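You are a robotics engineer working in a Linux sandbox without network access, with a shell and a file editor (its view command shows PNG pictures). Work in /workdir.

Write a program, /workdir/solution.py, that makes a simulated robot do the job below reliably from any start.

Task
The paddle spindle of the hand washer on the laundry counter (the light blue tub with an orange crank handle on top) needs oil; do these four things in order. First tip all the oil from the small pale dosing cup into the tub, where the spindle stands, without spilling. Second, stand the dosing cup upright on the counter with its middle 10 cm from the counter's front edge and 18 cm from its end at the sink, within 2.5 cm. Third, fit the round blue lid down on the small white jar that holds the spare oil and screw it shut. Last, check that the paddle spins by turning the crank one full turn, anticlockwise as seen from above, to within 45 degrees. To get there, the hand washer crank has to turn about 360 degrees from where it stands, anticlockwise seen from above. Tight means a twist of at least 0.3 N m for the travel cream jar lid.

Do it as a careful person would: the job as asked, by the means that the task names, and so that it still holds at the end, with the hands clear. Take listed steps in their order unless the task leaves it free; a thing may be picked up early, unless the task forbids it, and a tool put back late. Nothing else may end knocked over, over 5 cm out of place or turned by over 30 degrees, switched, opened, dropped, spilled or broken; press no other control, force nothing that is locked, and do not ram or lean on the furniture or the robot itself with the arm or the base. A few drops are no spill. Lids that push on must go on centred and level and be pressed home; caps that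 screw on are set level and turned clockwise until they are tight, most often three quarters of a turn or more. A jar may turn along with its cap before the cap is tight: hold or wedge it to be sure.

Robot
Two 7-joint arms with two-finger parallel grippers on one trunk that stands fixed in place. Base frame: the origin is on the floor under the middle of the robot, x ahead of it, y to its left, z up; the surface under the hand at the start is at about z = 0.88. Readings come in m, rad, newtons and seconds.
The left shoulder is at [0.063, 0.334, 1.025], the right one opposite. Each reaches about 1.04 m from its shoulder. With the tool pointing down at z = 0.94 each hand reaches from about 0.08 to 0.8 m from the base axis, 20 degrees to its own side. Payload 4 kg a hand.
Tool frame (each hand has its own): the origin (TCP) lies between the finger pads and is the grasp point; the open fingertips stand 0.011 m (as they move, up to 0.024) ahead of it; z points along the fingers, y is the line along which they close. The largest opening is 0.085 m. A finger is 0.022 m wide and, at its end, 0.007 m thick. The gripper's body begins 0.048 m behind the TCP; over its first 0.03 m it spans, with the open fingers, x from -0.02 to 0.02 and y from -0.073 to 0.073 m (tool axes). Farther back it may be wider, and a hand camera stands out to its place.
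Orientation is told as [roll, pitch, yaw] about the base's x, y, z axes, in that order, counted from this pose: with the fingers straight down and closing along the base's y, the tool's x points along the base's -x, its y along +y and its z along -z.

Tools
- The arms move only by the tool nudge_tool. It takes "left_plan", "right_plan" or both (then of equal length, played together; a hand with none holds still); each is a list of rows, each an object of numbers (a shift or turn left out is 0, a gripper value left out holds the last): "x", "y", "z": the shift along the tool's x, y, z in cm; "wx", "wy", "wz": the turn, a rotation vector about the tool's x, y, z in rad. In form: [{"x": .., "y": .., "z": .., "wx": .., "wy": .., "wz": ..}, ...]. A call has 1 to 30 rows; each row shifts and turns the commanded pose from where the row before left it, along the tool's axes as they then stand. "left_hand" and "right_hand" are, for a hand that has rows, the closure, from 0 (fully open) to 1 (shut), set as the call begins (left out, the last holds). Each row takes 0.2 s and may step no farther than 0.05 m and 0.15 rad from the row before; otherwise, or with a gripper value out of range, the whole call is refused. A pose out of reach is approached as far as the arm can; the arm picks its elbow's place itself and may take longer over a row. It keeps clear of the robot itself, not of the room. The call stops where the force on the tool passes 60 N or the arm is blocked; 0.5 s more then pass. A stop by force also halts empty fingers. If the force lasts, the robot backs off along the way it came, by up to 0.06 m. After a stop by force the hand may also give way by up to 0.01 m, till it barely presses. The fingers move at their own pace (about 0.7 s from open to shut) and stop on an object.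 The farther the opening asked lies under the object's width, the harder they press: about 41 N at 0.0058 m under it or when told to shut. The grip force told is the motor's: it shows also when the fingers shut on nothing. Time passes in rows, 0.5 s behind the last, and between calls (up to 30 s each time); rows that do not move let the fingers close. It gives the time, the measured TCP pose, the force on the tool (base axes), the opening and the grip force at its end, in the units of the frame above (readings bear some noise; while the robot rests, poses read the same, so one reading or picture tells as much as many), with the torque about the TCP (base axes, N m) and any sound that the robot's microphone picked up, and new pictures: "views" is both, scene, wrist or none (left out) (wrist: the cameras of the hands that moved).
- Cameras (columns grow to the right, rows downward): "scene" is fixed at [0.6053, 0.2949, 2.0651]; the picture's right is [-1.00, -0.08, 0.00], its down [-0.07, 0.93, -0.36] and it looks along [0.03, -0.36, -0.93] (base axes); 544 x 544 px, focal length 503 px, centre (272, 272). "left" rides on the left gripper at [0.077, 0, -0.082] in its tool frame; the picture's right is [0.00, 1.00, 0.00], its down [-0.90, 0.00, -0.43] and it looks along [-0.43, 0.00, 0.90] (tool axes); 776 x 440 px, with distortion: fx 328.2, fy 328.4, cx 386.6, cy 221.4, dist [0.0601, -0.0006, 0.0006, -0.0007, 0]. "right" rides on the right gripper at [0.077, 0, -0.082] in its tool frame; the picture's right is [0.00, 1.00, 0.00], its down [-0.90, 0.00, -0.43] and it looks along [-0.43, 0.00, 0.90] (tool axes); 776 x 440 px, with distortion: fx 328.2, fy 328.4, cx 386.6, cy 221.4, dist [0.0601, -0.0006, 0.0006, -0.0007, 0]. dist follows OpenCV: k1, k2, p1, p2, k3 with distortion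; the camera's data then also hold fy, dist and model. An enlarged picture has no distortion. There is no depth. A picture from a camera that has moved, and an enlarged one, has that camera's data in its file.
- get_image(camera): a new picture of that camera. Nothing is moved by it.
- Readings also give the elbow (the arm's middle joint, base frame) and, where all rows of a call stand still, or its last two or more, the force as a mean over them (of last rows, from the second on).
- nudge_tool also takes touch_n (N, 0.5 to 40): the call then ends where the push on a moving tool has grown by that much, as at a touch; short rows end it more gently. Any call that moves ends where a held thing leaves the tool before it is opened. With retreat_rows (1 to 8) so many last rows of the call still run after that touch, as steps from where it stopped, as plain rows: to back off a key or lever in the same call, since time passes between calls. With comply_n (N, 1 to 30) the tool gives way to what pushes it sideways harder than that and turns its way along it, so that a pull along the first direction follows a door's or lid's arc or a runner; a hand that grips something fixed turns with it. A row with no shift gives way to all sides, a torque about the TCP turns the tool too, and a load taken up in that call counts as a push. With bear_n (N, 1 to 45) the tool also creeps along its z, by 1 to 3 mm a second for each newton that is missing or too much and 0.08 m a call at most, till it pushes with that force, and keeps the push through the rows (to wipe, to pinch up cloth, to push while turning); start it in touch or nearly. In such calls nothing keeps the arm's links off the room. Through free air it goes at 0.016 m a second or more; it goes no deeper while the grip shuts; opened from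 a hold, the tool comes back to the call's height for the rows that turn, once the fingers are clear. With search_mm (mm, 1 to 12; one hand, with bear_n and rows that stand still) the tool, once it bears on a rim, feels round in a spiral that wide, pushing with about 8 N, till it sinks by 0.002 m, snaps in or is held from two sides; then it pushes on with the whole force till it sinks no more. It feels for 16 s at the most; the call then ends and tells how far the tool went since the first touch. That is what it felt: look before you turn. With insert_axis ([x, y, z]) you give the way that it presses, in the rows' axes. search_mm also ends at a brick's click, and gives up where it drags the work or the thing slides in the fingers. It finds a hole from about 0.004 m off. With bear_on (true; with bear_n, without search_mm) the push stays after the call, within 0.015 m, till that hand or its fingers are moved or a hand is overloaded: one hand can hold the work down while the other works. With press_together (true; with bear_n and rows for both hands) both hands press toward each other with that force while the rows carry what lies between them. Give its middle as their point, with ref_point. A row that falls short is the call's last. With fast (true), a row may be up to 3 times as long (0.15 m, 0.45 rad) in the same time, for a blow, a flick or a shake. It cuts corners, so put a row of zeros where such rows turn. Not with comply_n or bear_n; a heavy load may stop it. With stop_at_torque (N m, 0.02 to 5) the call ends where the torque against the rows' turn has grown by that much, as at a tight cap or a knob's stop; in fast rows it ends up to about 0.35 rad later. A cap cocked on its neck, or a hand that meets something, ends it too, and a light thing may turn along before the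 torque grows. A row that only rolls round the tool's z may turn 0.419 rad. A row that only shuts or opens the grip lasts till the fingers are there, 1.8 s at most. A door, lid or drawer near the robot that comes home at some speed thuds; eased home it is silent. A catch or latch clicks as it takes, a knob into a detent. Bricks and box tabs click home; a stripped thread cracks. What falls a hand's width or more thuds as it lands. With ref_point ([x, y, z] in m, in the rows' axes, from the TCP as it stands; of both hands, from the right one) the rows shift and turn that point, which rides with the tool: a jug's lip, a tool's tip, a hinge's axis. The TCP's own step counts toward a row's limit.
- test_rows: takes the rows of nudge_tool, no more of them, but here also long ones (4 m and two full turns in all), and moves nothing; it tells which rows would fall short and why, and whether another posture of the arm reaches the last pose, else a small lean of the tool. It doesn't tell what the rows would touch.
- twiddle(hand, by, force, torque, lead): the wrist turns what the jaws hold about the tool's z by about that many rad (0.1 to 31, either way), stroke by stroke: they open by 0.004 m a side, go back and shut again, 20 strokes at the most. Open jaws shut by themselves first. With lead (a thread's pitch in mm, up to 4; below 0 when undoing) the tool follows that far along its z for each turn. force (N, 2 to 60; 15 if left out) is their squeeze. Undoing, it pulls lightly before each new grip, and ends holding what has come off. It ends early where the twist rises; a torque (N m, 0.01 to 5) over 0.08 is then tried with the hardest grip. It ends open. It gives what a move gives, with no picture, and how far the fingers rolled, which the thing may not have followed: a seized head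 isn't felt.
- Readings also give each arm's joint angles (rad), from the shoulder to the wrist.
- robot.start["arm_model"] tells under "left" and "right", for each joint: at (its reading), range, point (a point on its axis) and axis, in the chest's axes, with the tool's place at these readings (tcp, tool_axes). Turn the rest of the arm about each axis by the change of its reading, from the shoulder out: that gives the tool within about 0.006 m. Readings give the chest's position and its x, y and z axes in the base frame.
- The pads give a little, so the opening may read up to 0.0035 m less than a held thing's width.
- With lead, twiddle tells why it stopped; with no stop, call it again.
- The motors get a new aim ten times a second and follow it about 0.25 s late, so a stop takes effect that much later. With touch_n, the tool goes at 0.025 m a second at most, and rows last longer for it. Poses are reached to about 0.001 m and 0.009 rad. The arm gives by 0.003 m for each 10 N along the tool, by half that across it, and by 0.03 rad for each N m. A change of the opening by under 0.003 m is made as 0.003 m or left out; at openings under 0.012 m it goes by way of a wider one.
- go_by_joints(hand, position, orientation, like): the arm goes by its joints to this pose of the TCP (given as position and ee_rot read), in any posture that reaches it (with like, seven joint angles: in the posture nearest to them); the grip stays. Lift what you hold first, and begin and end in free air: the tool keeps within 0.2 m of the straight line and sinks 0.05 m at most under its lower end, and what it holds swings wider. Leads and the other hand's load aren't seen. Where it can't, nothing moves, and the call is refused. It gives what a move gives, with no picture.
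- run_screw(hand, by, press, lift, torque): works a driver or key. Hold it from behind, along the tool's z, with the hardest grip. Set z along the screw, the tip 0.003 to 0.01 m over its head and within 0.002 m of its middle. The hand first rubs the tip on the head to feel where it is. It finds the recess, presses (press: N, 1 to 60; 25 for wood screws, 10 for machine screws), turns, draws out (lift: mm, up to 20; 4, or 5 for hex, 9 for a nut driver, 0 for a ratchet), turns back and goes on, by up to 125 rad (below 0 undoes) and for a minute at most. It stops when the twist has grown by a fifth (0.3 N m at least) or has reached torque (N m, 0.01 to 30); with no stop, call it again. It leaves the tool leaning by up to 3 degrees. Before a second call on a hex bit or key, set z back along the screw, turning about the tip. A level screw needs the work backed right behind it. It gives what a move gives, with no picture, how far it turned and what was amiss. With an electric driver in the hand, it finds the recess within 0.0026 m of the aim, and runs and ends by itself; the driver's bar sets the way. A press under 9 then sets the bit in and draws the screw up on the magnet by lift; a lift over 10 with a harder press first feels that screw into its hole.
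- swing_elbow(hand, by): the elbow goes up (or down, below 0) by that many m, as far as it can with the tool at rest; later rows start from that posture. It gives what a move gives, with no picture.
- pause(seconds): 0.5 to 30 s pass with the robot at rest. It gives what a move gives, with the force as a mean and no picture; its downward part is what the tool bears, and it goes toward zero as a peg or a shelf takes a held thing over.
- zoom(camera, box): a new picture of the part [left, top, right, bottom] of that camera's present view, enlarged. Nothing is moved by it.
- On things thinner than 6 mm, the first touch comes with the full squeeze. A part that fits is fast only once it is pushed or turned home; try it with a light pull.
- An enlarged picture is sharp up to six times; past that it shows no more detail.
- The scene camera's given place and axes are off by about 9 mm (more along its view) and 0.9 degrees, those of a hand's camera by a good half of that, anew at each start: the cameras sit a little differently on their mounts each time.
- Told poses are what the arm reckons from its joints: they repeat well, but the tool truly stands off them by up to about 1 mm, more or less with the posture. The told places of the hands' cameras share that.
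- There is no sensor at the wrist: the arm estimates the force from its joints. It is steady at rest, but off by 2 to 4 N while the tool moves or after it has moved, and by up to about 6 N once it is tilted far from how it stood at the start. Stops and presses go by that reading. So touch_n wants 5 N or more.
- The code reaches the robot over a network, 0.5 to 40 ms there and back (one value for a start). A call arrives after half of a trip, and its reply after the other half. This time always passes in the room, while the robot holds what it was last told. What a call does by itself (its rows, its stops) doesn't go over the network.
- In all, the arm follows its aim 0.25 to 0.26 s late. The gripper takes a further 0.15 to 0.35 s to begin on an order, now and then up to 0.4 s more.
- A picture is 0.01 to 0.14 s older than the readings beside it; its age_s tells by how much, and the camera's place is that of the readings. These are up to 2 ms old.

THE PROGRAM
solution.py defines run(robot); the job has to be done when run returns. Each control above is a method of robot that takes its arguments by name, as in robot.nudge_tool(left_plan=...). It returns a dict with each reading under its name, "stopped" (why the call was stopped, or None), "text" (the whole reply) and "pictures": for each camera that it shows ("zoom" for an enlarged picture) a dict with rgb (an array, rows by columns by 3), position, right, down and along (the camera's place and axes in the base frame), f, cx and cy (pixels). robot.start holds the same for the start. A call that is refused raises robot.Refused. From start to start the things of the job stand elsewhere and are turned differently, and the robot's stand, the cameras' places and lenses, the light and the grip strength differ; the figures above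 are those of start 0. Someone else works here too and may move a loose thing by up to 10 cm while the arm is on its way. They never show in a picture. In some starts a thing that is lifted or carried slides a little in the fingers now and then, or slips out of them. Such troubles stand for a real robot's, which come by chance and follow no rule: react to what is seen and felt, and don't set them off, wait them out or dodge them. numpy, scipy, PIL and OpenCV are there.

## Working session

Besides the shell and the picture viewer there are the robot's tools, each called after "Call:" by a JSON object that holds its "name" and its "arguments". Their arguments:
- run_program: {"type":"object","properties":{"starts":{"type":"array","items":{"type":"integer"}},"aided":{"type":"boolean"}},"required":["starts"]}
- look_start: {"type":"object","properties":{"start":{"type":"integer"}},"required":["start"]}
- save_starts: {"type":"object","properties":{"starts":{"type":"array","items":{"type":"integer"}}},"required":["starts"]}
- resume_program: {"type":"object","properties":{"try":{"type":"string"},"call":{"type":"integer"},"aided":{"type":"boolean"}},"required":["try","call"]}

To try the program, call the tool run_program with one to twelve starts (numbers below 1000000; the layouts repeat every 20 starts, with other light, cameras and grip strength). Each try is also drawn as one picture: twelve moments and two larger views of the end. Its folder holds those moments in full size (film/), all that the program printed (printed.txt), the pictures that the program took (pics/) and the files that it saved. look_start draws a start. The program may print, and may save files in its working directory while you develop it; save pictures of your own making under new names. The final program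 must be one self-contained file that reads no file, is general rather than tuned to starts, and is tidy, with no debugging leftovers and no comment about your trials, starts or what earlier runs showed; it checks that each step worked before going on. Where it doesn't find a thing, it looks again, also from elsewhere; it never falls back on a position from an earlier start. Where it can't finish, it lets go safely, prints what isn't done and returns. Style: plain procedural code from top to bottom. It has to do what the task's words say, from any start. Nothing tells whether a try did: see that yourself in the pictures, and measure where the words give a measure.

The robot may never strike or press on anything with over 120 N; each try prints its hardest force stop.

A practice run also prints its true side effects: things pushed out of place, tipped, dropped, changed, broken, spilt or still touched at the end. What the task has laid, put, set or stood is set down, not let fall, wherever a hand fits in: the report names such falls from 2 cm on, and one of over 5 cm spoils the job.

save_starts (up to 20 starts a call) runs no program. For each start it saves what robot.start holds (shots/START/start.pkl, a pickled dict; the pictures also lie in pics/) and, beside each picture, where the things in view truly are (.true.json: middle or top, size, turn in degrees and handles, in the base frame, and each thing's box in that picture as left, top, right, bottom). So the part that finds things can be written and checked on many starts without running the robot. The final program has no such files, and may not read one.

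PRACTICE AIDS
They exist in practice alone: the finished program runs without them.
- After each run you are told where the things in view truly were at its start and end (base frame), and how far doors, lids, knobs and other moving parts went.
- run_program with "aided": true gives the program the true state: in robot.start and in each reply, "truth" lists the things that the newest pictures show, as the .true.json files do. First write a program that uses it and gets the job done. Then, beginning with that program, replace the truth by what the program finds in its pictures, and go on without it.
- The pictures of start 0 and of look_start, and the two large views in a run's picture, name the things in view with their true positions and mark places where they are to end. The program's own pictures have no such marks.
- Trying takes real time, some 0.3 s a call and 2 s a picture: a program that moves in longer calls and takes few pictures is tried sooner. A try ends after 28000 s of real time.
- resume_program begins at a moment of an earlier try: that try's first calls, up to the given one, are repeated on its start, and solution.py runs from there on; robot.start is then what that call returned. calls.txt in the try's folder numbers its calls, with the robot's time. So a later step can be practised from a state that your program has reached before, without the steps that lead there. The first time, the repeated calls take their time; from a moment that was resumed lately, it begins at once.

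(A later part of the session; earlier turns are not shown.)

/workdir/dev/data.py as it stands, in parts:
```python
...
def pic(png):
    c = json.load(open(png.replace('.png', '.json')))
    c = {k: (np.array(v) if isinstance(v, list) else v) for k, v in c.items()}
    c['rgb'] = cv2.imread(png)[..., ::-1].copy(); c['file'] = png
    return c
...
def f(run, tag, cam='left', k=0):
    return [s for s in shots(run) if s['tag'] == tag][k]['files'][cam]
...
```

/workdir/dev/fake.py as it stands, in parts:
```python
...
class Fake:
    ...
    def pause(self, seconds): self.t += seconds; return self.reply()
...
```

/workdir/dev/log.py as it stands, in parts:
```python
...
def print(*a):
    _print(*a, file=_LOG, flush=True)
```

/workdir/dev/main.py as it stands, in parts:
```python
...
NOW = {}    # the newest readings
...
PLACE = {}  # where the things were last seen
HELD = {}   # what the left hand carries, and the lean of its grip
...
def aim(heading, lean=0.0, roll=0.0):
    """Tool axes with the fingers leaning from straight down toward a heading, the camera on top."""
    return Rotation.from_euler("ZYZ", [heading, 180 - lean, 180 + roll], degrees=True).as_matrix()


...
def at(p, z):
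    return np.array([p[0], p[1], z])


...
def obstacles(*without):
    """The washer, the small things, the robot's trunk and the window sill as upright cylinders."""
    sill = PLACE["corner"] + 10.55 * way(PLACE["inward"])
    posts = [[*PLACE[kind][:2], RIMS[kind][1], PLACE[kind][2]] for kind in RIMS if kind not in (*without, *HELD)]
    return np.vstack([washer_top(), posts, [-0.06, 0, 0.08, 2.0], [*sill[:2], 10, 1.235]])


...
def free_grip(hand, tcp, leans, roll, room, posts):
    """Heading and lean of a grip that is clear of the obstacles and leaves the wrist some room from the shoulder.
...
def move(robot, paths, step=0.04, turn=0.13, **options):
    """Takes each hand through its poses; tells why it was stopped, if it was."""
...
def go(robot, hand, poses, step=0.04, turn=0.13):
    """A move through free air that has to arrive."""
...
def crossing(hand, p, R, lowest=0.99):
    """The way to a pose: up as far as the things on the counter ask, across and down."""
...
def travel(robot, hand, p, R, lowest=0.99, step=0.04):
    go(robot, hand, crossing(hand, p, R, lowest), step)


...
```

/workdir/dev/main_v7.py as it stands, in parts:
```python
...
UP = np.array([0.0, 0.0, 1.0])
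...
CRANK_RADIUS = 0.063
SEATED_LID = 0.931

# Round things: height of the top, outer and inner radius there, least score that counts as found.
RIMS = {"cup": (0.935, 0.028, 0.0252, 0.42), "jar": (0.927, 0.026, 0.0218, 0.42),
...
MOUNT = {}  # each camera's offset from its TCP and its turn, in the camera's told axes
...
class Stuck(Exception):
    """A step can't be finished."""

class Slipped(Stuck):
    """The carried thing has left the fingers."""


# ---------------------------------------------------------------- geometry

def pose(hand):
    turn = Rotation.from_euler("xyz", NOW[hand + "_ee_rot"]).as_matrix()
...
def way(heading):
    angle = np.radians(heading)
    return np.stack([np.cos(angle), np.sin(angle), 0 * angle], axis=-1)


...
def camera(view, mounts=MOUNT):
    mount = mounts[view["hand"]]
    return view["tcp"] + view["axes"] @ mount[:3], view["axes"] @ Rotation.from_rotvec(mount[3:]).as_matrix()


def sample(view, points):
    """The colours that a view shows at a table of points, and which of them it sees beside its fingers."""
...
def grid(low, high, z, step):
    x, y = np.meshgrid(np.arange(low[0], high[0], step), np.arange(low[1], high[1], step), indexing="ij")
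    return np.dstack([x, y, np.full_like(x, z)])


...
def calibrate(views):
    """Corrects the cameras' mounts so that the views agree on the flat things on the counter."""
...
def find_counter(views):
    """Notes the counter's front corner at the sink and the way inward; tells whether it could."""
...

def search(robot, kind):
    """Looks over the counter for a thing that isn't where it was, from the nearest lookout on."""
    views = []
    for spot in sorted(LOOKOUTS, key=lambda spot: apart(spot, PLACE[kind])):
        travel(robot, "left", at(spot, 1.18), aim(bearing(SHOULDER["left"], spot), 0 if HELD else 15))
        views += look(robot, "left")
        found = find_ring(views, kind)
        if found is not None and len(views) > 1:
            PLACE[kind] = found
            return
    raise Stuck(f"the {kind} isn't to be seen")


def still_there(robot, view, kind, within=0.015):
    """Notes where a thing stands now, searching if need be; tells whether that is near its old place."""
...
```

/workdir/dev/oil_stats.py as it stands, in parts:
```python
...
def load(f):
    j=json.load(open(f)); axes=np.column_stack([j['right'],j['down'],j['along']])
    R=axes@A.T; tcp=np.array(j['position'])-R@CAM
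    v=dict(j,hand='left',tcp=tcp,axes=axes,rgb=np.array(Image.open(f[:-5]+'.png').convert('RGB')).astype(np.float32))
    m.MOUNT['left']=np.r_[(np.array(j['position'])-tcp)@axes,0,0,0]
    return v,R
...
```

Call:
{"name": "resume_program", "arguments": {"try": "083_start258", "call": 37, "aided": true}}

```text
start 258: the program ran to its end; ended at 91 s after 9 calls; force stops 0; side effects: none; picture: runs/088_start258/film.png
truly, at the start (base frame, m): dosing cup middle [0.254, 0.143, 0.908], turned 167.0 degrees; hand washer middle [0.62, -0.261, 0.98], turned -96.0 degrees; laundry counter top [0.378, 0.38, 0.88], turned -90.0 degrees; travel cream jar middle [0.363, 0.299, 0.903], turned 41.0 degrees; hand washer crank middle [0.593, -0.258, 1.028], turned to 0.0 degrees (shut 0.0, open 360.0); blue sock middle [0.378, 0.085, 0.883], its own corners [[0.427, 0.161, 0.883], [0.369, 0.184, 0.883], [0.3, 0.018, 0.883], [0.356, -0.029, 0.883]], 100% lying open; scouring sponge middle [0.35, -0.32, 0.896]; travel cream jar lid middle [0.53, 0.06, 0.886], turned 90.0 degrees; red sock middle [0.486, 0.304, 0.883], its own corners [[0.507, 0.392, 0.883], [0.444, 0.394, 0.883], [0.436, 0.215, 0.883], [0.505, 0.189, 0.883]], 100% lying open; laundry soap bar middle [0.61, 0.17, 0.893], turned 90.0 degrees
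truly, at the end (base frame, m): dosing cup middle [0.315, -0.213, 0.908], turned -140.0 degrees; hand washer middle [0.62, -0.261, 0.98], turned -96.0 degrees; laundry counter top [0.378, 0.38, 0.88], turned -90.0 degrees; travel cream jar middle [0.363, 0.299, 0.903], turned 41.0 degrees; hand washer crank middle [0.593, -0.258, 1.028], turned to -0.0 degrees (shut 0.0, open 360.0); scouring sponge middle [0.35, -0.32, 0.896]; blue sock middle [0.378, 0.085, 0.883], its own corners [[0.427, 0.161, 0.883], [0.369, 0.184, 0.883], [0.3, 0.018, 0.883], [0.356, -0.029, 0.883]], 100% lying open; travel cream jar lid middle [0.53, 0.06, 0.886], turned 90.0 degrees; tap spout middle [0.704, -0.7, 1.13], turned to 0.0 degrees (shut 0.0, open 60.0)
truly, parts that move: hand washer crank turns from 0 (shut) to 360 (open) degrees: 0 at the start, 0 to 0 on the way, -0 at the end; top middle laundry counter drawer slides from 0 (shut) to 380 (open) mm: 0 at the start, 0 to 0 on the way, 0 at the end; tap spout turns from 0 (shut) to 60 (open) degrees: 0 at the start, 0 to 0 on the way, 0 at the end
time: 87.6
left_position: [0.3312, -0.1892, 0.9603]
left_ee_rot: [0.004, 0.962, 1.525]
left_ft_force: [-1.1, -1.0, -2.0]
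left_moment: [-0.06, -0.51, -0.09]
left_width: 0.0
left_finger_force: 17.3
left_joint angles: [0.328, 0.597, -0.599, 1.995, -1.677, 0.377, 2.442]
left_elbow: [0.2832, 0.2612, 1.3747]
left joints allow a turn about the tool's z of: [0.524, -6.283]
stopped in row 19 (left hand): the held thing left the tool; the commanded pose is now the measured one
stopped: stopped in row 19 (left hand): the held thing left the tool; the commanded pose is now the measured one
None [([0.315, -0.213, 0.908], 0, -140.0)]
None [([0.315, -0.213, 0.908], 0, -140.0)]
None [([0.315, -0.213, 0.908], 0, -140.0)]
None [([0.315, -0.213, 0.908], 0, -140.0)]
None [([0.315, -0.213, 0.908], 0, -140.0)]
None [([0.315, -0.213, 0.908], 0, -140.0)]
```

```bash
cd /workdir; cp dev/main.py solution.py; md5sum solution.py
```

```text
8daa49b1f7a360e72b8a9a38071c8b27  solution.py
```

```bash
cd /workdir; cat > dev/exp_hold.py <<'E'


def run(robot):
    NOW.update(robot.start)
    PLACE.update(cup=np.array([0.27, 0.146, 0.935]), jar=np.array([0.286, 0.26, 0.927]), lid=np.array([0.53, 0.06, 0.892]),
                 tub=np.array([0.609, -0.236, 1.04]), crank=190.0, bridge=10.0, corner=np.array([0.23, -0.37, 0]), inward=0.0)
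    HELD["cup"] = 55
    place = np.array([0.33, -0.19, 0])
    heading, _ = free_grip("left", at(place, 0.91), (55,), 0, 0.33, obstacles())
    R = aim(heading, 55, 0)
    print("before", NOW["left_width"], NOW["left_finger_force"], "heading", heading, np.round(NOW["left_joint angles"], 2))
    options = {} if UNDER is None else {"left_hand": 1 - (NOW["left_width"] - UNDER) / 0.085}
    try:
        move(robot, {"left": crossing("left", at(place, 0.93), R, 0.98)}, 0.025, **options)
        print("carried", NOW["time"], NOW["left_width"], NOW["left_finger_force"], np.round(NOW["left_joint angles"], 2))
        print(move(robot, {"left": [(at(place, 0.894), R)]}, step=0.002, touch_n=5), NOW["left_position"], NOW["left_width"], NOW["left_finger_force"])
    except Slipped as slip:
        print(slip, NOW["time"], NOW["left_position"], NOW["left_width"], NOW["left_finger_force"], NOW["stopped"], np.round(NOW["left_joint angles"], 2))
    for _ in range(2):
        g = robot.get_image(camera="scene")
        print([(t["centre"], t.get("tilt"), t.get("yaw")) for t in g["truth"] if t["name"] == "dosing cup"])
        robot.pause(seconds=1.5)
E
(cat dev/main.py; echo "UNDER = None"; cat dev/exp_hold.py) > solution.py
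```

```text
(no output)
```

Call:
{"name": "resume_program", "arguments": {"try": "086_start242", "call": 36, "aided": true}}

```text
start 242: the program ran to its end; ended at 96 s after 5 calls; force stops 0; side effects: dose cup tipped; picture: runs/089_start242/film.png
truly, at the start (base frame, m): dosing cup middle [0.27, 0.146, 0.908], turned -26.0 degrees; hand washer middle [0.609, -0.236, 0.98], turned -80.0 degrees; laundry counter top [0.378, 0.38, 0.88], turned -90.0 degrees; travel cream jar middle [0.286, 0.26, 0.903], turned -67.0 degrees; hand washer crank middle [0.583, -0.241, 1.028], turned to -0.0 degrees (shut 0.0, open 360.0); blue sock middle [0.378, 0.085, 0.883], its own corners [[0.427, 0.161, 0.883], [0.369, 0.184, 0.883], [0.3, 0.018, 0.883], [0.356, -0.029, 0.883]], 100% lying open; scouring sponge middle [0.35, -0.32, 0.896]; travel cream jar lid middle [0.53, 0.06, 0.886], turned 90.0 degrees; red sock middle [0.486, 0.304, 0.883], its own corners [[0.507, 0.392, 0.883], [0.444, 0.394, 0.883], [0.436, 0.215, 0.883], [0.505, 0.189, 0.883]], 100% lying open; laundry soap bar middle [0.61, 0.17, 0.893], turned 90.0 degrees
truly, at the end (base frame, m): dosing cup middle [0.453, -0.24, 0.905], turned 166.0 degrees; hand washer middle [0.609, -0.236, 0.98], turned -80.0 degrees; laundry counter top [0.378, 0.38, 0.88], turned -90.0 degrees; travel cream jar middle [0.286, 0.26, 0.903], turned -67.0 degrees; hand washer crank middle [0.583, -0.241, 1.028], turned to -0.0 degrees (shut 0.0, open 360.0); scouring sponge middle [0.35, -0.32, 0.896]; blue sock middle [0.378, 0.085, 0.883], its own corners [[0.427, 0.161, 0.883], [0.369, 0.184, 0.883], [0.3, 0.018, 0.883], [0.356, -0.029, 0.883]], 100% lying open; travel cream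 jar lid middle [0.53, 0.06, 0.886], turned 90.0 degrees; tap spout middle [0.704, -0.7, 1.13], turned to 0.0 degrees (shut 0.0, open 60.0)
truly, parts that move: hand washer crank turns from 0 (shut) to 360 (open) degrees: -0 at the start, -0 to -0 on the way, -0 at the end; tap spout turns from 0 (shut) to 60 (open) degrees: 0 at the start, 0 to 0 on the way, 0 at the end; top middle laundry counter drawer slides from 0 (shut) to 380 (open) mm: 0 at the start, 0 to 0 on the way, 0 at the end; mould remover spray trigger turns from 0 (shut) to 20 (open) degrees: -0 at the start, -0 to -0 on the way, -0 at the end
before 0.0512 28.1 heading -92.99924787165428 [ 1.05  0.46  0.11  1.18  0.62  0.73 -0.86]
the cup slipped out of the fingers 91.5 [0.3299, -0.1899, 0.9284] 0.0364 1.8 stopped in row 26 (left hand): the held thing left the tool; the commanded pose is now the measured one [ 0.08  0.9  -1.07  2.01 -0.13 -0.1   1.12]
[([0.391, -0.217, 0.906], 87, -29.0)]
[([0.453, -0.24, 0.905], 85, 166.0)]
```

```bash
cd /workdir; (cat dev/main.py; echo "UNDER = 0.002"; cat dev/exp_hold.py) > solution.py
```

```text
(no output)
```

Call:
{"name": "resume_program", "arguments": {"try": "086_start242", "call": 36, "aided": true}}

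```text
start 242: the program ran to its end; ended at 99 s after 6 calls; force stops 0; side effects: dose cup tipped; dose cup was dropped, not set down; picture: runs/090_start242/film.png
truly, at the start (base frame, m): dosing cup middle [0.27, 0.146, 0.908], turned -26.0 degrees; hand washer middle [0.609, -0.236, 0.98], turned -80.0 degrees; laundry counter top [0.378, 0.38, 0.88], turned -90.0 degrees; travel cream jar middle [0.286, 0.26, 0.903], turned -67.0 degrees; hand washer crank middle [0.583, -0.241, 1.028], turned to -0.0 degrees (shut 0.0, open 360.0); blue sock middle [0.378, 0.085, 0.883], its own corners [[0.427, 0.161, 0.883], [0.369, 0.184, 0.883], [0.3, 0.018, 0.883], [0.356, -0.029, 0.883]], 100% lying open; scouring sponge middle [0.35, -0.32, 0.896]; travel cream jar lid middle [0.53, 0.06, 0.886], turned 90.0 degrees; red sock middle [0.486, 0.304, 0.883], its own corners [[0.507, 0.392, 0.883], [0.444, 0.394, 0.883], [0.436, 0.215, 0.883], [0.505, 0.189, 0.883]], 100% lying open; laundry soap bar middle [0.61, 0.17, 0.893], turned 90.0 degrees
truly, at the end (base frame, m): dosing cup middle [0.533, -0.199, 0.918], turned -95.0 degrees; hand washer middle [0.609, -0.236, 0.98], turned -80.0 degrees; laundry counter top [0.378, 0.38, 0.88], turned -90.0 degrees; travel cream jar middle [0.286, 0.26, 0.903], turned -67.0 degrees; hand washer crank middle [0.582, -0.241, 1.028], turned to -0.5 degrees (shut 0.0, open 360.0); scouring sponge middle [0.35, -0.32, 0.896]; blue sock middle [0.378, 0.085, 0.883], its own corners [[0.427, 0.161, 0.883], [0.369, 0.184, 0.883], [0.3, 0.018, 0.883], [0.356, -0.029, 0.883]], 100% lying open; travel cream jar lid middle [0.53, 0.06, 0.886], turned 90.0 degrees; tap spout middle [0.704, -0.7, 1.13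], turned to 0.0 degrees (shut 0.0, open 60.0); right laundry counter door middle [0.256, -0.119, 0.465], turned to 0.0 degrees (shut 0.0, open 100.0)
truly, parts that move: hand washer crank turns from 0 (shut) to 360 (open) degrees: -0 at the start, -0.5 to -0 on the way, -0.5 at the end; mould remover spray trigger turns from 0 (shut) to 20 (open) degrees: -0 at the start, -0 to -0 on the way, -0 at the end; tap spout turns from 0 (shut) to 60 (open) degrees: 0 at the start, 0 to 0 on the way, 0 at the end; right laundry counter door turns from 0 (shut) to 100 (open) degrees: 0 at the start, 0 to 0 on the way, 0 at the end
before 0.0512 28.1 heading -92.99924787165428 [ 1.05  0.46  0.11  1.18  0.62  0.73 -0.86]
carried 91.3 0.0496 0.1 [ 0.08  0.9  -1.07  2.01 -0.13 -0.1   1.12]
stopped in row 17 (left hand): the force on the tool changed by as much as was asked; the commanded pose now lies on the row's line, as far along as the tool got [0.3313, -0.1893, 0.9006] 0.0496 0.4
[([0.533, -0.199, 0.918], 49, -95.0)]
[([0.533, -0.199, 0.918], 49, -95.0)]
```

```bash
cd /workdir; cp dev/main.py solution.py; md5sum solution.py
```

```text
8daa49b1f7a360e72b8a9a38071c8b27  solution.py
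```

```bash
cd /workdir; python3 - <<'E'
s=open('dev/exp_hold.py').read()
s=s.replace('''        move(robot, {"left": crossing("left", at(place, 0.93), R, 0.98)}, 0.025, **options)
''','''        travel(robot, "left", at(place, 0.98), R, lowest=0.98, step=0.025)
        print("above", NOW["time"], NOW["left_width"], NOW["left_finger_force"], np.round(NOW["left_joint angles"], 2))
        go(robot, "left", [(at(place, 0.93), R)], step=0.005)
''').replace('''    options = {} if UNDER is None else {"left_hand": 1 - (NOW["left_width"] - UNDER) / 0.085}
''','')
open('dev/exp_slow.py','w').write(s)
E
cat dev/main.py dev/exp_slow.py > solution.py
```

```text
(no output)
```

Call:
{"name": "resume_program", "arguments": {"try": "086_start242", "call": 36, "aided": true}}

```text
start 242: the program ran to its end; ended at 101 s after 7 calls; force stops 0; side effects: dose cup is still touched; picture: runs/091_start242/film.png
truly, at the start (base frame, m): dosing cup middle [0.27, 0.146, 0.908], turned -26.0 degrees; hand washer middle [0.609, -0.236, 0.98], turned -80.0 degrees; laundry counter top [0.378, 0.38, 0.88], turned -90.0 degrees; travel cream jar middle [0.286, 0.26, 0.903], turned -67.0 degrees; hand washer crank middle [0.583, -0.241, 1.028], turned to -0.0 degrees (shut 0.0, open 360.0); blue sock middle [0.378, 0.085, 0.883], its own corners [[0.427, 0.161, 0.883], [0.369, 0.184, 0.883], [0.3, 0.018, 0.883], [0.356, -0.029, 0.883]], 100% lying open; scouring sponge middle [0.35, -0.32, 0.896]; travel cream jar lid middle [0.53, 0.06, 0.886], turned 90.0 degrees; red sock middle [0.486, 0.304, 0.883], its own corners [[0.507, 0.392, 0.883], [0.444, 0.394, 0.883], [0.436, 0.215, 0.883], [0.505, 0.189, 0.883]], 100% lying open; laundry soap bar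 middle [0.61, 0.17, 0.893], turned 90.0 degrees
truly, at the end (base frame, m): dosing cup middle [0.328, -0.189, 0.91], turned -168.0 degrees; hand washer middle [0.609, -0.236, 0.98], turned -80.0 degrees; laundry counter top [0.378, 0.38, 0.88], turned -90.0 degrees; travel cream jar middle [0.286, 0.26, 0.903], turned -67.0 degrees; hand washer crank middle [0.583, -0.241, 1.028], turned to -0.0 degrees (shut 0.0, open 360.0); scouring sponge middle [0.35, -0.32, 0.896]; blue sock middle [0.378, 0.085, 0.883], its own corners [[0.427, 0.161, 0.883], [0.369, 0.184, 0.883], [0.3, 0.018, 0.883], [0.356, -0.029, 0.883]], 100% lying open; travel cream jar lid middle [0.53, 0.06, 0.886], turned 90.0 degrees; tap spout middle [0.704, -0.7, 1.13], turned to 0.0 degrees (shut 0.0, open 60.0)
truly, parts that move: hand washer crank turns from 0 (shut) to 360 (open) degrees: -0 at the start, -0 to -0 on the way, -0 at the end; mould remover spray trigger turns from 0 (shut) to 20 (open) degrees: -0 at the start, -0 to -0 on the way, -0 at the end; tap spout turns from 0 (shut) to 60 (open) degrees: 0 at the start, 0 to 0 on the way, 0 at the end
before 0.0512 28.1 heading -92.99924787165428 [ 1.05  0.46  0.11  1.18  0.62  0.73 -0.86]
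above 90.8 0.0512 28.2 [ 0.05  0.78 -1.11  1.97 -0.18  0.03  1.07]
carried 93.3 0.0512 28.0 [ 0.08  0.9  -1.07  2.01 -0.13 -0.09  1.11]
stopped in row 16 (left hand): the force on the tool changed by as much as was asked; the commanded pose now lies on the row's line, as far along as the tool got [0.3294, -0.1906, 0.906] 0.0512 27.9
[([0.328, -0.188, 0.91], 6, -167.0)]
[([0.328, -0.189, 0.91], 6, -168.0)]
```

```bash
cd /workdir; cp dev/main.py solution.py; md5sum solution.py; for r in 055_start107 077_start232 077_start236; do echo == $r; ls runs/$r; grep -h "left the tool" runs/$r/log.txt 2>/dev/null | cut -c1-300; done
```

```text
8daa49b1f7a360e72b8a9a38071c8b27  solution.py
== 055_start107
calls.jsonl
calls.txt
film
film.png
log.txt
mount.pkl
pics
printed.txt
solution.py
truth.jsonl
50 start_lid:722 l t108.0 [0.567, 0.0809, 0.9704] q [0.6,0.7,0.2,1.2,-0.1,1.3,-2.1] F [-0.1, -0.2, 0.6] M [0.01, -0.03, 0.03] w 0.0422 1.4 {left: 16} stopped in row 5 (left hand): the held thing left the tool; the commanded pose is now the measured one
== 077_start232
calls.txt
film
film.png
pics
printed.txt
solution.py
== 077_start236
calls.txt
film
film.png
pics
printed.txt
solution.py
```

```bash
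cd /workdir; cat dev/data.py | head -50; cat runs/086_start242/pics/061_left.json; echo; cat runs/086_start242/pics/000_left.json | head -c 600; echo; python3 - <<'E'
import pickle,glob
s=pickle.load(open(sorted(glob.glob('shots/*/start.pkl'))[0],'rb'))
print([ (j['range']) for j in s['arm_model']['right']['joints']] if 'joints' in s['arm_model']['right'] else s['arm_model']['right'].keys())
E
sed -n 1,40p dev/kin.py
```

```text
import json, glob, os, numpy as np, cv2
def pic(png):
    c = json.load(open(png.replace('.png', '.json')))
    c = {k: (np.array(v) if isinstance(v, list) else v) for k, v in c.items()}
    c['rgb'] = cv2.imread(png)[..., ::-1].copy(); c['file'] = png
    return c
def shots(run):
    """list of dict(tag, files{cam:png}, truth (accumulated), hands)"""
    js = {f: json.load(open(f)) for f in sorted(glob.glob(run + '/pics/*.json')) if not f.endswith('.true.json')}
    out, T, used = [], {}, set()
    for l in open(run + '/truth.jsonl'):
        e = json.loads(l); files = {}
        for cam, p in e['cams'].items():
            for f, c in js.items():
                if f not in used and f.endswith('_' + cam + '.json') and np.abs(np.array(c['position']) - p).max() < 2e-4:
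                    files[cam] = f.replace('.json', '.png'); used.add(f); break
        for t in e['truth'] or []: T[t['name']] = t
        out.append(dict(tag=e['tag'], files=files, truth=dict(T), seen=[t['name'] for t in e['truth'] or []], hands=e['hands']))
    return out
def f(run, tag, cam='left', k=0):
    return [s for s in shots(run) if s['tag'] == tag][k]['files'][cam]
if __name__ == '__main__':
    import sys
    from mont import mont
    a = sys.argv
    files = []
    for spec in a[4:]:
        r, tag, *rest = spec.split(':')
        files.append(f('/workdir/runs/' + r, tag, rest[0] if rest else 'left', int(rest[1]) if len(rest) > 1 else 0))
    mont(a[1], files, int(a[2]), int(a[3]))
{"position": [0.3314, -0.1446, 1.1117], "right": [-0.9986, 0.0525, 0.0068], "down": [0.0422, 0.8673, -0.496], "along": [-0.0319, -0.4949, -0.8683], "f": 328.2, "cx": 386.6, "cy": 221.4, "fy": 328.4, "dist": [0.0601, -0.0006, 0.0006, -0.0007, 0], "model": "radial", "age_s": 0.024}
{"position": [0.2826, 0.109, 1.3324], "right": [-0.0006, 1.0, -0.0022], "down": [0.9019, 0.0016, 0.4319], "along": [0.4319, -0.0017, -0.9019], "f": 328.2, "cx": 386.6, "cy": 221.4, "fy": 328.4, "dist": [0.0601, -0.0006, 0.0006, -0.0007, 0], "model": "radial", "age_s": 0.052}
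dict_keys(['at', 'range', 'point', 'axis', 'slides', 'tcp', 'tool_axes'])
import pickle, numpy as np, json
from scipy.spatial.transform import Rotation as Rot
from scipy.optimize import least_squares
import sys; sys.path.insert(0,'/workdir/dev')
from base import aim
S=pickle.load(open('/workdir/shots/0/start.pkl','rb'))
def fk(hand,q):
    m=S['arm_model'][hand]; R=np.eye(3); t=np.array([0,0,1.0248]); pts=[]
    for a,p,d in zip(m['axis'],m['point'],np.array(q)-m['at']):
        p=np.array(p); pts.append(R@p+t)
        Q=Rot.from_rotvec(np.array(a)*d).as_matrix()
        t=t+R@(p-Q@p); R=R@Q
    return R@m['tcp']+t, R@np.array(m['tool_axes']).T, np.array(pts)
def ik(hand,p,R,q0,w=0.002):
    lo,hi=np.array(S['arm_model'][hand]['range']).T
    def f(q):
        a,B,pts=fk(hand,q)
        return np.r_[a-p,0.3*Rot.from_matrix(B@R.T).as_rotvec(),w*q[2]]
    r=least_squares(f,np.clip(q0,lo+.03,hi-.03),bounds=(lo+.02,hi-.02))
    return r.x, np.linalg.norm(r.fun[:6])
def truth(s):
    seen={}
    for c in ['scene','left','right']:
        for t in json.load(open(f'/workdir/shots/{s}/pics/000_{c}.true.json'))['things']: seen.setdefault(t['name'],t)
    return seen
SH={'left':np.array([0.063,0.334]),'right':np.array([0.063,-0.334])}
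def radial(hand,p): d=np.array(p[:2])-SH[hand]; return np.degrees(np.arctan2(d[1],d[0]))
if __name__=='__main__':
    np.set_printoptions(precision=2,suppress=True,linewidth=200)
    for s in range(20):
        T=truth(s); cup=np.array(T['dosing cup']['centre']); piv=np.array(T['hand washer crank']['pivot']); jar=np.array(T['travel cream jar']['centre'])
        top=T['laundry counter']['top']; goal=np.array([top[0]-.048,top[1]-.57,.92])
        out=[]
        def t(name,hand,p,lean,flip=True,dh=0):
            h=radial(hand,p); q0=[-np.radians(h),0.6,0,1.5,0,0.8,-0.1 if flip else 3]
            q,e=ik(hand,np.array(p),aim(h+dh,lean,flip),q0); out.append(f"{name} e{e*1000:.0f} q4={q[3]:.2f} q6={q[5]:.2f}")
        t('cup','left',[*cup[:2],.92],0); t('goal','left',goal,0); t('goalup','left',goal+[0,0,.12],0)
        h=np.radians(radial('left',piv)); u=np.array([np.cos(h),np.sin(h),0])
        t('prepour','left',[*(piv-0.06*u)[:2],1.15],30); t('pour','left',[*(piv-0.06*u)[:2],1.13],118)
        t('hold','right',[*jar[:2],.9],68)
```

```bash
cd /workdir; cp dev/main_v7.py dev/main_v8.py; python3 - <<'E'
s=open('dev/main_v8.py').read()
s=s.replace('''class Slipped(Stuck):
    """The carried thing has left the fingers."""
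''','''class Slipped(Stuck):
    """The carried thing has left the fingers."""


class Lost(Stuck):
    """A thing doesn't stand anywhere in sight."""
''')
s=s.replace('''    raise Stuck(f"the {kind} isn't to be seen")


def still_there''','''    raise Lost(f"the {kind} isn't to be seen")


def still_there''')
s=s.replace('''def search(robot, kind):''','''def edge_picture(view, blur):
    """The view with each pixel's edge direction (as a doubled angle) and its own column and row for colours."""
    dy, dx = np.gradient(np.log(cv2.GaussianBlur(view["rgb"], (0, 0), 1) + 15), axis=(0, 1))
    sums = cv2.GaussianBlur(np.stack([dx ** 2 - dy ** 2, 2 * dx * dy, dx ** 2 + dy ** 2], 2).sum(3), (0, 0), blur)
    rows, columns = np.indices(dx.shape[:2])
    return dict(view, rgb=np.dstack([sums[..., :2] / (sums[..., 2:] + 0.02 ** 2), columns, rows]).astype(np.float32))


def lying_fit(edges, cups):
    """How well the edges follow both ends and both flanks of cups on their sides (x, y, heading of the mouth)."""
    half = way(np.linspace(15, 165, 7))[:, [2, 0, 1]]
    rim, foot = 0.028 * half + [0.0275, 0, 0], 0.022 * half - [0.0275, 0, 0]
    flanks = [np.linspace([0.024, side * 0.0276, 0], [-0.024, side * 0.0224, 0], 7) for side in (-1, 1)]
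    middle, axis = np.insert(cups[:, :2], 2, LYING_CUP, 1), way(cups[:, 2]) + 0.09 * UP
    fit, cover = 0, 0.0
    for view in edges:
        across = np.cross(axis, camera(view)[0] - middle)
        across /= np.linalg.norm(across, axis=1, keepdims=True)
        points = middle[:, None] + np.vstack([rim, foot, *flanks]) @ np.stack([axis, across, np.cross(across, axis)], 1)
        values, seen = sample(view, points)
        edge, pixel = values.view(np.complex64).reshape(-1, 4, 7, 2).transpose(3, 0, 1, 2)
        along = -(edge * np.exp(-2j * np.angle(np.gradient(pixel, axis=2)))).real
        fit, cover = fit + (along * seen.reshape(-1, 4, 7)).mean(2), cover + seen.reshape(-1, 4, 7).mean(2)
    fit /= cover + 0.5
    return (fit.mean(1) + fit.min(1)) / 2


def find_lying_cup(views):
    """The middle of the cup on its side and the heading of its mouth, or None."""
    corner = PLACE["corner"]
    spots = grid(corner, corner + [0.4, 0.5, 0], 0, 0.006).reshape(-1, 3)
    edges = [edge_picture(view, 2.5) for view in views]
    cups = np.array([spots + heading * UP for heading in range(0, 360, 15)])
    cups, fit = cups.reshape(-1, 3), np.concatenate([lying_fit(edges, some) for some in cups])
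    edges = [edge_picture(view, 1) for view in views]
    for step, kept in ((0.003, 500), (0.002, 100), (0.001, 20), (0.0005, 5)):
        nearby = np.array(list(itertools.product((-step, 0, step), repeat=3))) * [1, 1, 2000]
        cups = (cups[np.argsort(fit)[-kept:], None] + nearby).reshape(-1, 3)
        fit = lying_fit(edges, cups)
    best = cups[fit.argmax()]
    print(best, fit.max())
    return (at(best, LYING_CUP), best[2]) if fit.max() > 0.3 else None


def search(robot, kind):''')
s=s.replace('''SEATED_LID = 0.931
''','''SEATED_LID = 0.931
LYING_CUP = 0.905  # height of its middle when it has toppled
''')
open('dev/main_v8.py','w').write(s)
E
cat > dev/ly.py <<'E'
import sys, glob, time, pickle, numpy as np
sys.path.insert(0,'/workdir/dev')
import main_v8 as M
from data import pic
def view(f):
    c=pic(f); hand='left' if 'left' in f else 'right'
    axes=np.column_stack([c['right'],c['down'],c['along']])
    told=np.array([[0,1,0],[-.9,0,-.43],[-.43,0,.9]])@np.array([.077,0,-.082])
    return dict(c,hand=hand,axes=axes,tcp=c['position']-axes@told,rgb=c['rgb'].astype(np.float32)),told
def setup(run):
    fs=sorted(f for f in glob.glob(run+'/pics/*.png') if 'scene' not in f)
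    V=[view(f)[0] for f in fs]
    for h in ('left','right'): M.MOUNT[h]=np.r_[view(fs[0])[1],0,0,0]
    M.calibrate(V[:12]); M.find_counter(V[:12])
    return fs,V
if __name__=='__main__':
    fs,V=setup('/workdir/runs/086_start242'); print({k:np.round(v,5).tolist() for k,v in M.MOUNT.items()}, M.PLACE)
    n={f.split('/')[-1][:-4]:v for f,v in zip(fs,V)}
    for names in (['060_right','061_left','063_left'],['063_left','066_left','068_left'],['061_left','063_left']):
        t=time.time(); print(names, M.find_lying_cup([n[k] for k in names]), time.time()-t)
    print('no lying cup:', M.find_lying_cup(V[2:8]), M.find_lying_cup([V[3],V[5],V[7]]))
    s=pickle.load(open('/workdir/shots/0/start.pkl','rb')); print(s['arm_model']['right']['range'])
E
python3 dev/ly.py
```

```text
{'left': [-0.00619, -0.03704, -0.10418, -0.00206, -0.00766, -0.00229], 'right': [0.00083, -0.03696, -0.10453, -0.00627, -0.00074, -0.0066]} {'corner': array([ 0.23, -0.37,  0.  ]), 'inward': np.float64(0.0)}
[  0.438  -0.322 278.   ] 0.38319296
['060_right', '061_left', '063_left'] (array([ 0.438, -0.322,  0.905]), np.float64(278.0)) 5.4967405796051025
[ 0.525   0.0515 43.    ] 0.31467175
['063_left', '066_left', '068_left'] (array([0.525 , 0.0515, 0.905 ]), np.float64(43.0)) 5.522262334823608
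[  0.4355  -0.322  279.    ] 0.35703284
['061_left', '063_left'] (array([ 0.4355, -0.322 ,  0.905 ]), np.float64(279.0)) 3.8278748989105225
[ 0.6005 -0.3105 47.    ] 0.3358266
[5.29e-01 4.65e-02 1.21e+02] 0.3488596
no lying cup: (array([ 0.6005, -0.3105,  0.905 ]), np.float64(47.0)) (array([0.529 , 0.0465, 0.905 ]), np.float64(121.0))
[[-3.05433, 3.05433], [-2.19911, 2.19911], [-3.05433, 3.05433], [0.03491, 2.53073], [-3.05433, 3.05433], [-2.04204, 2.04204], [-3.05433, 3.05433]]
```

```bash
cd /workdir; cat > dev/ly2.py <<'E'
from ly import *
import cv2
fs,V=setup('/workdir/runs/086_start242')
n={f.split('/')[-1][:-4]:v for f,v in zip(fs,V)}
tiles=[]
for k in ('060_right','061_left','063_left'):
    v=n[k]; E=M.edge_picture(v,1)
    cups=np.array([[0.435,-0.324,270.]])
    half = M.way(np.linspace(15, 165, 7))[:, [2, 0, 1]]
    rim, foot = 0.028 * half + [0.0275, 0, 0], 0.022 * half - [0.0275, 0, 0]
    flanks = [np.linspace([0.024, side * 0.0276, 0], [-0.024, side * 0.0224, 0], 7) for side in (-1, 1)]
    middle, axis = np.insert(cups[:, :2], 2, .905, 1), M.way(cups[:, 2]) + 0.09 * M.UP
    across = np.cross(axis, M.camera(v)[0] - middle); across /= np.linalg.norm(across, axis=1, keepdims=True)
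    P = middle[:, None] + np.vstack([rim, foot, *flanks]) @ np.stack([axis, across, np.cross(across, axis)], 1)
    val,seen=M.sample(E,P); uv=val[0,:,2:]; c=uv.mean(0).astype(int); r=55
    pad=lambda a: np.pad(a,((r,r),(r,r),(0,0)))[c[1]:c[1]+2*r,c[0]:c[0]+2*r]
    im=cv2.resize(pad(v['rgb']).astype(np.uint8),None,fx=4,fy=4,interpolation=cv2.INTER_CUBIC)
    for p in uv: cv2.circle(im,tuple(((p-c+r+.5)*4).astype(int)),2,(255,0,0),-1)
    f=pad(E['rgb']); z=f[...,0]+1j*f[...,1]
    hsv=np.dstack([(np.angle(z)%(2*np.pi))*180/(2*np.pi),np.full(z.shape,255),abs(z)*255]).astype(np.uint8)
    tiles.append(np.vstack([im,cv2.resize(cv2.cvtColor(hsv,cv2.COLOR_HSV2RGB),None,fx=4,fy=4)]))
    print(k,M.lying_fit([E],cups))
cv2.imwrite('/workdir/dev/lying.png',np.hstack(tiles)[...,::-1])
E
cd dev && python3 ly2.py
```

```text
060_right [0.08547692]
061_left [0.06456355]
063_left [0.12003277]
```

View /workdir/dev/lying.png

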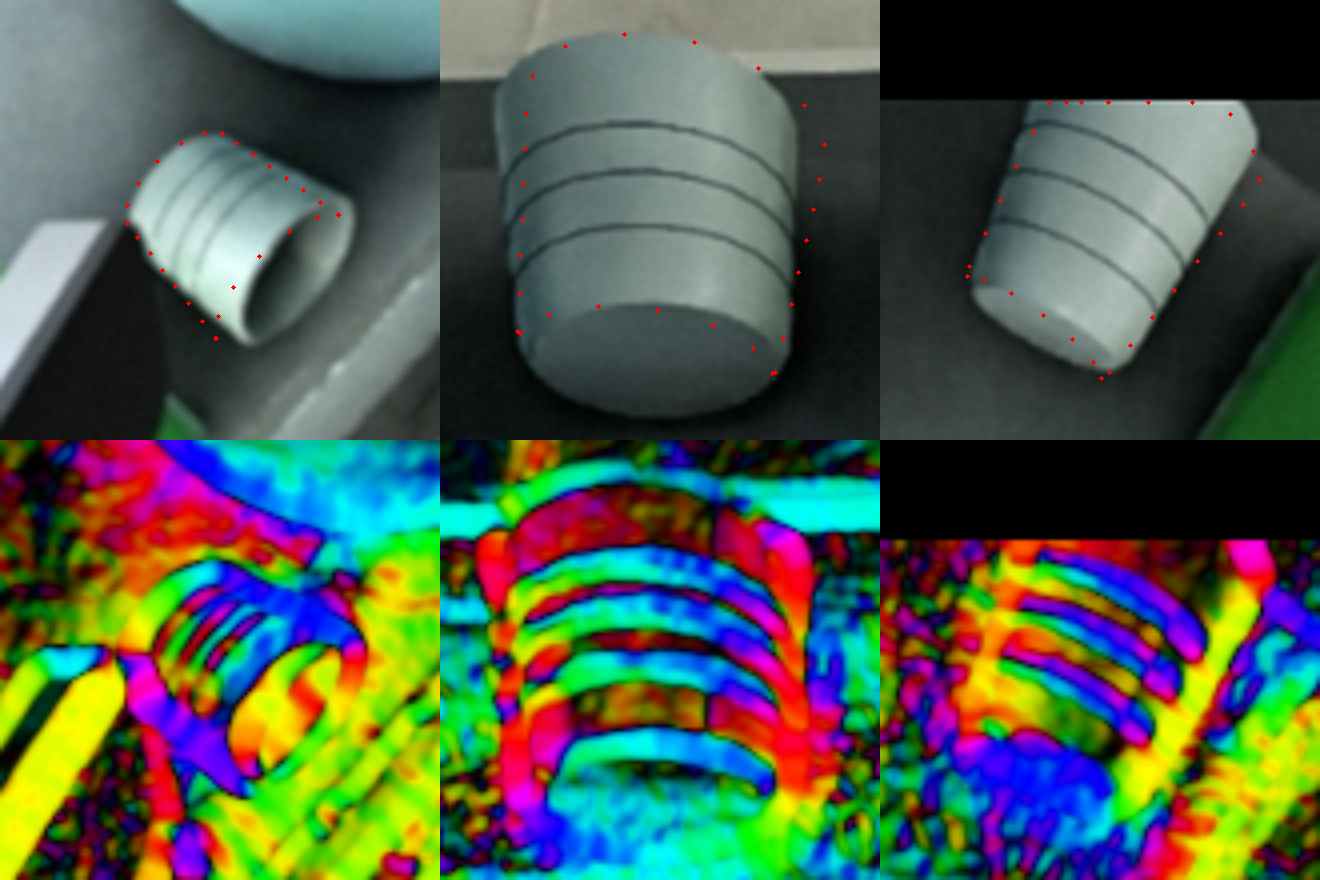

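```bash
cd /workdir; cat > dev/ly3.py <<'E'
from ly import *
fs,V=setup('/workdir/runs/086_start242')
n={f.split('/')[-1][:-4]:v for f,v in zip(fs,V)}
v=n['061_left']
cups=np.array([[0.436,-0.3225,278.5]])
middle, axis = np.insert(cups[:, :2], 2, .905, 1), M.way(cups[:, 2]) + 0.09 * M.UP
across = np.cross(axis, M.camera(v)[0] - middle); across /= np.linalg.norm(across, axis=1, keepdims=True)
half = M.way(np.linspace(60, 120, 7))[:, [2, 0, 1]]
S=np.arange(-.032,.0321,.001)
P=middle+np.array([(0.025+s*0.109)*half+[s,0,0] for s in S])@np.stack([axis,across,np.cross(across,axis)],1)[0]
print(' '.join(f"{s*1000:.0f}:{b:.0f}" for s,b in zip(S,M.sample(v,P)[0].mean((1,2)))))
E
cd dev && python3 ly3.py
```

```text
-32:73 -31:74 -30:75 -29:76 -28:76 -27:90 -26:126 -25:138 -24:139 -23:139 -22:139 -21:138 -20:137 -19:136 -18:135 -17:134 -16:133 -15:132 -14:132 -13:131 -12:111 -11:101 -10:127 -9:133 -8:131 -7:131 -6:131 -5:131 -4:131 -3:132 -2:128 -1:102 0:94 1:127 2:134 3:135 4:136 5:137 6:137 7:138 8:134 9:105 10:106 11:134 12:138 13:138 14:137 15:137 16:138 17:137 18:137 19:136 20:136 21:135 22:135 23:135 24:135 25:134 26:135 27:134 28:134 29:135 30:137 31:136 32:135
```

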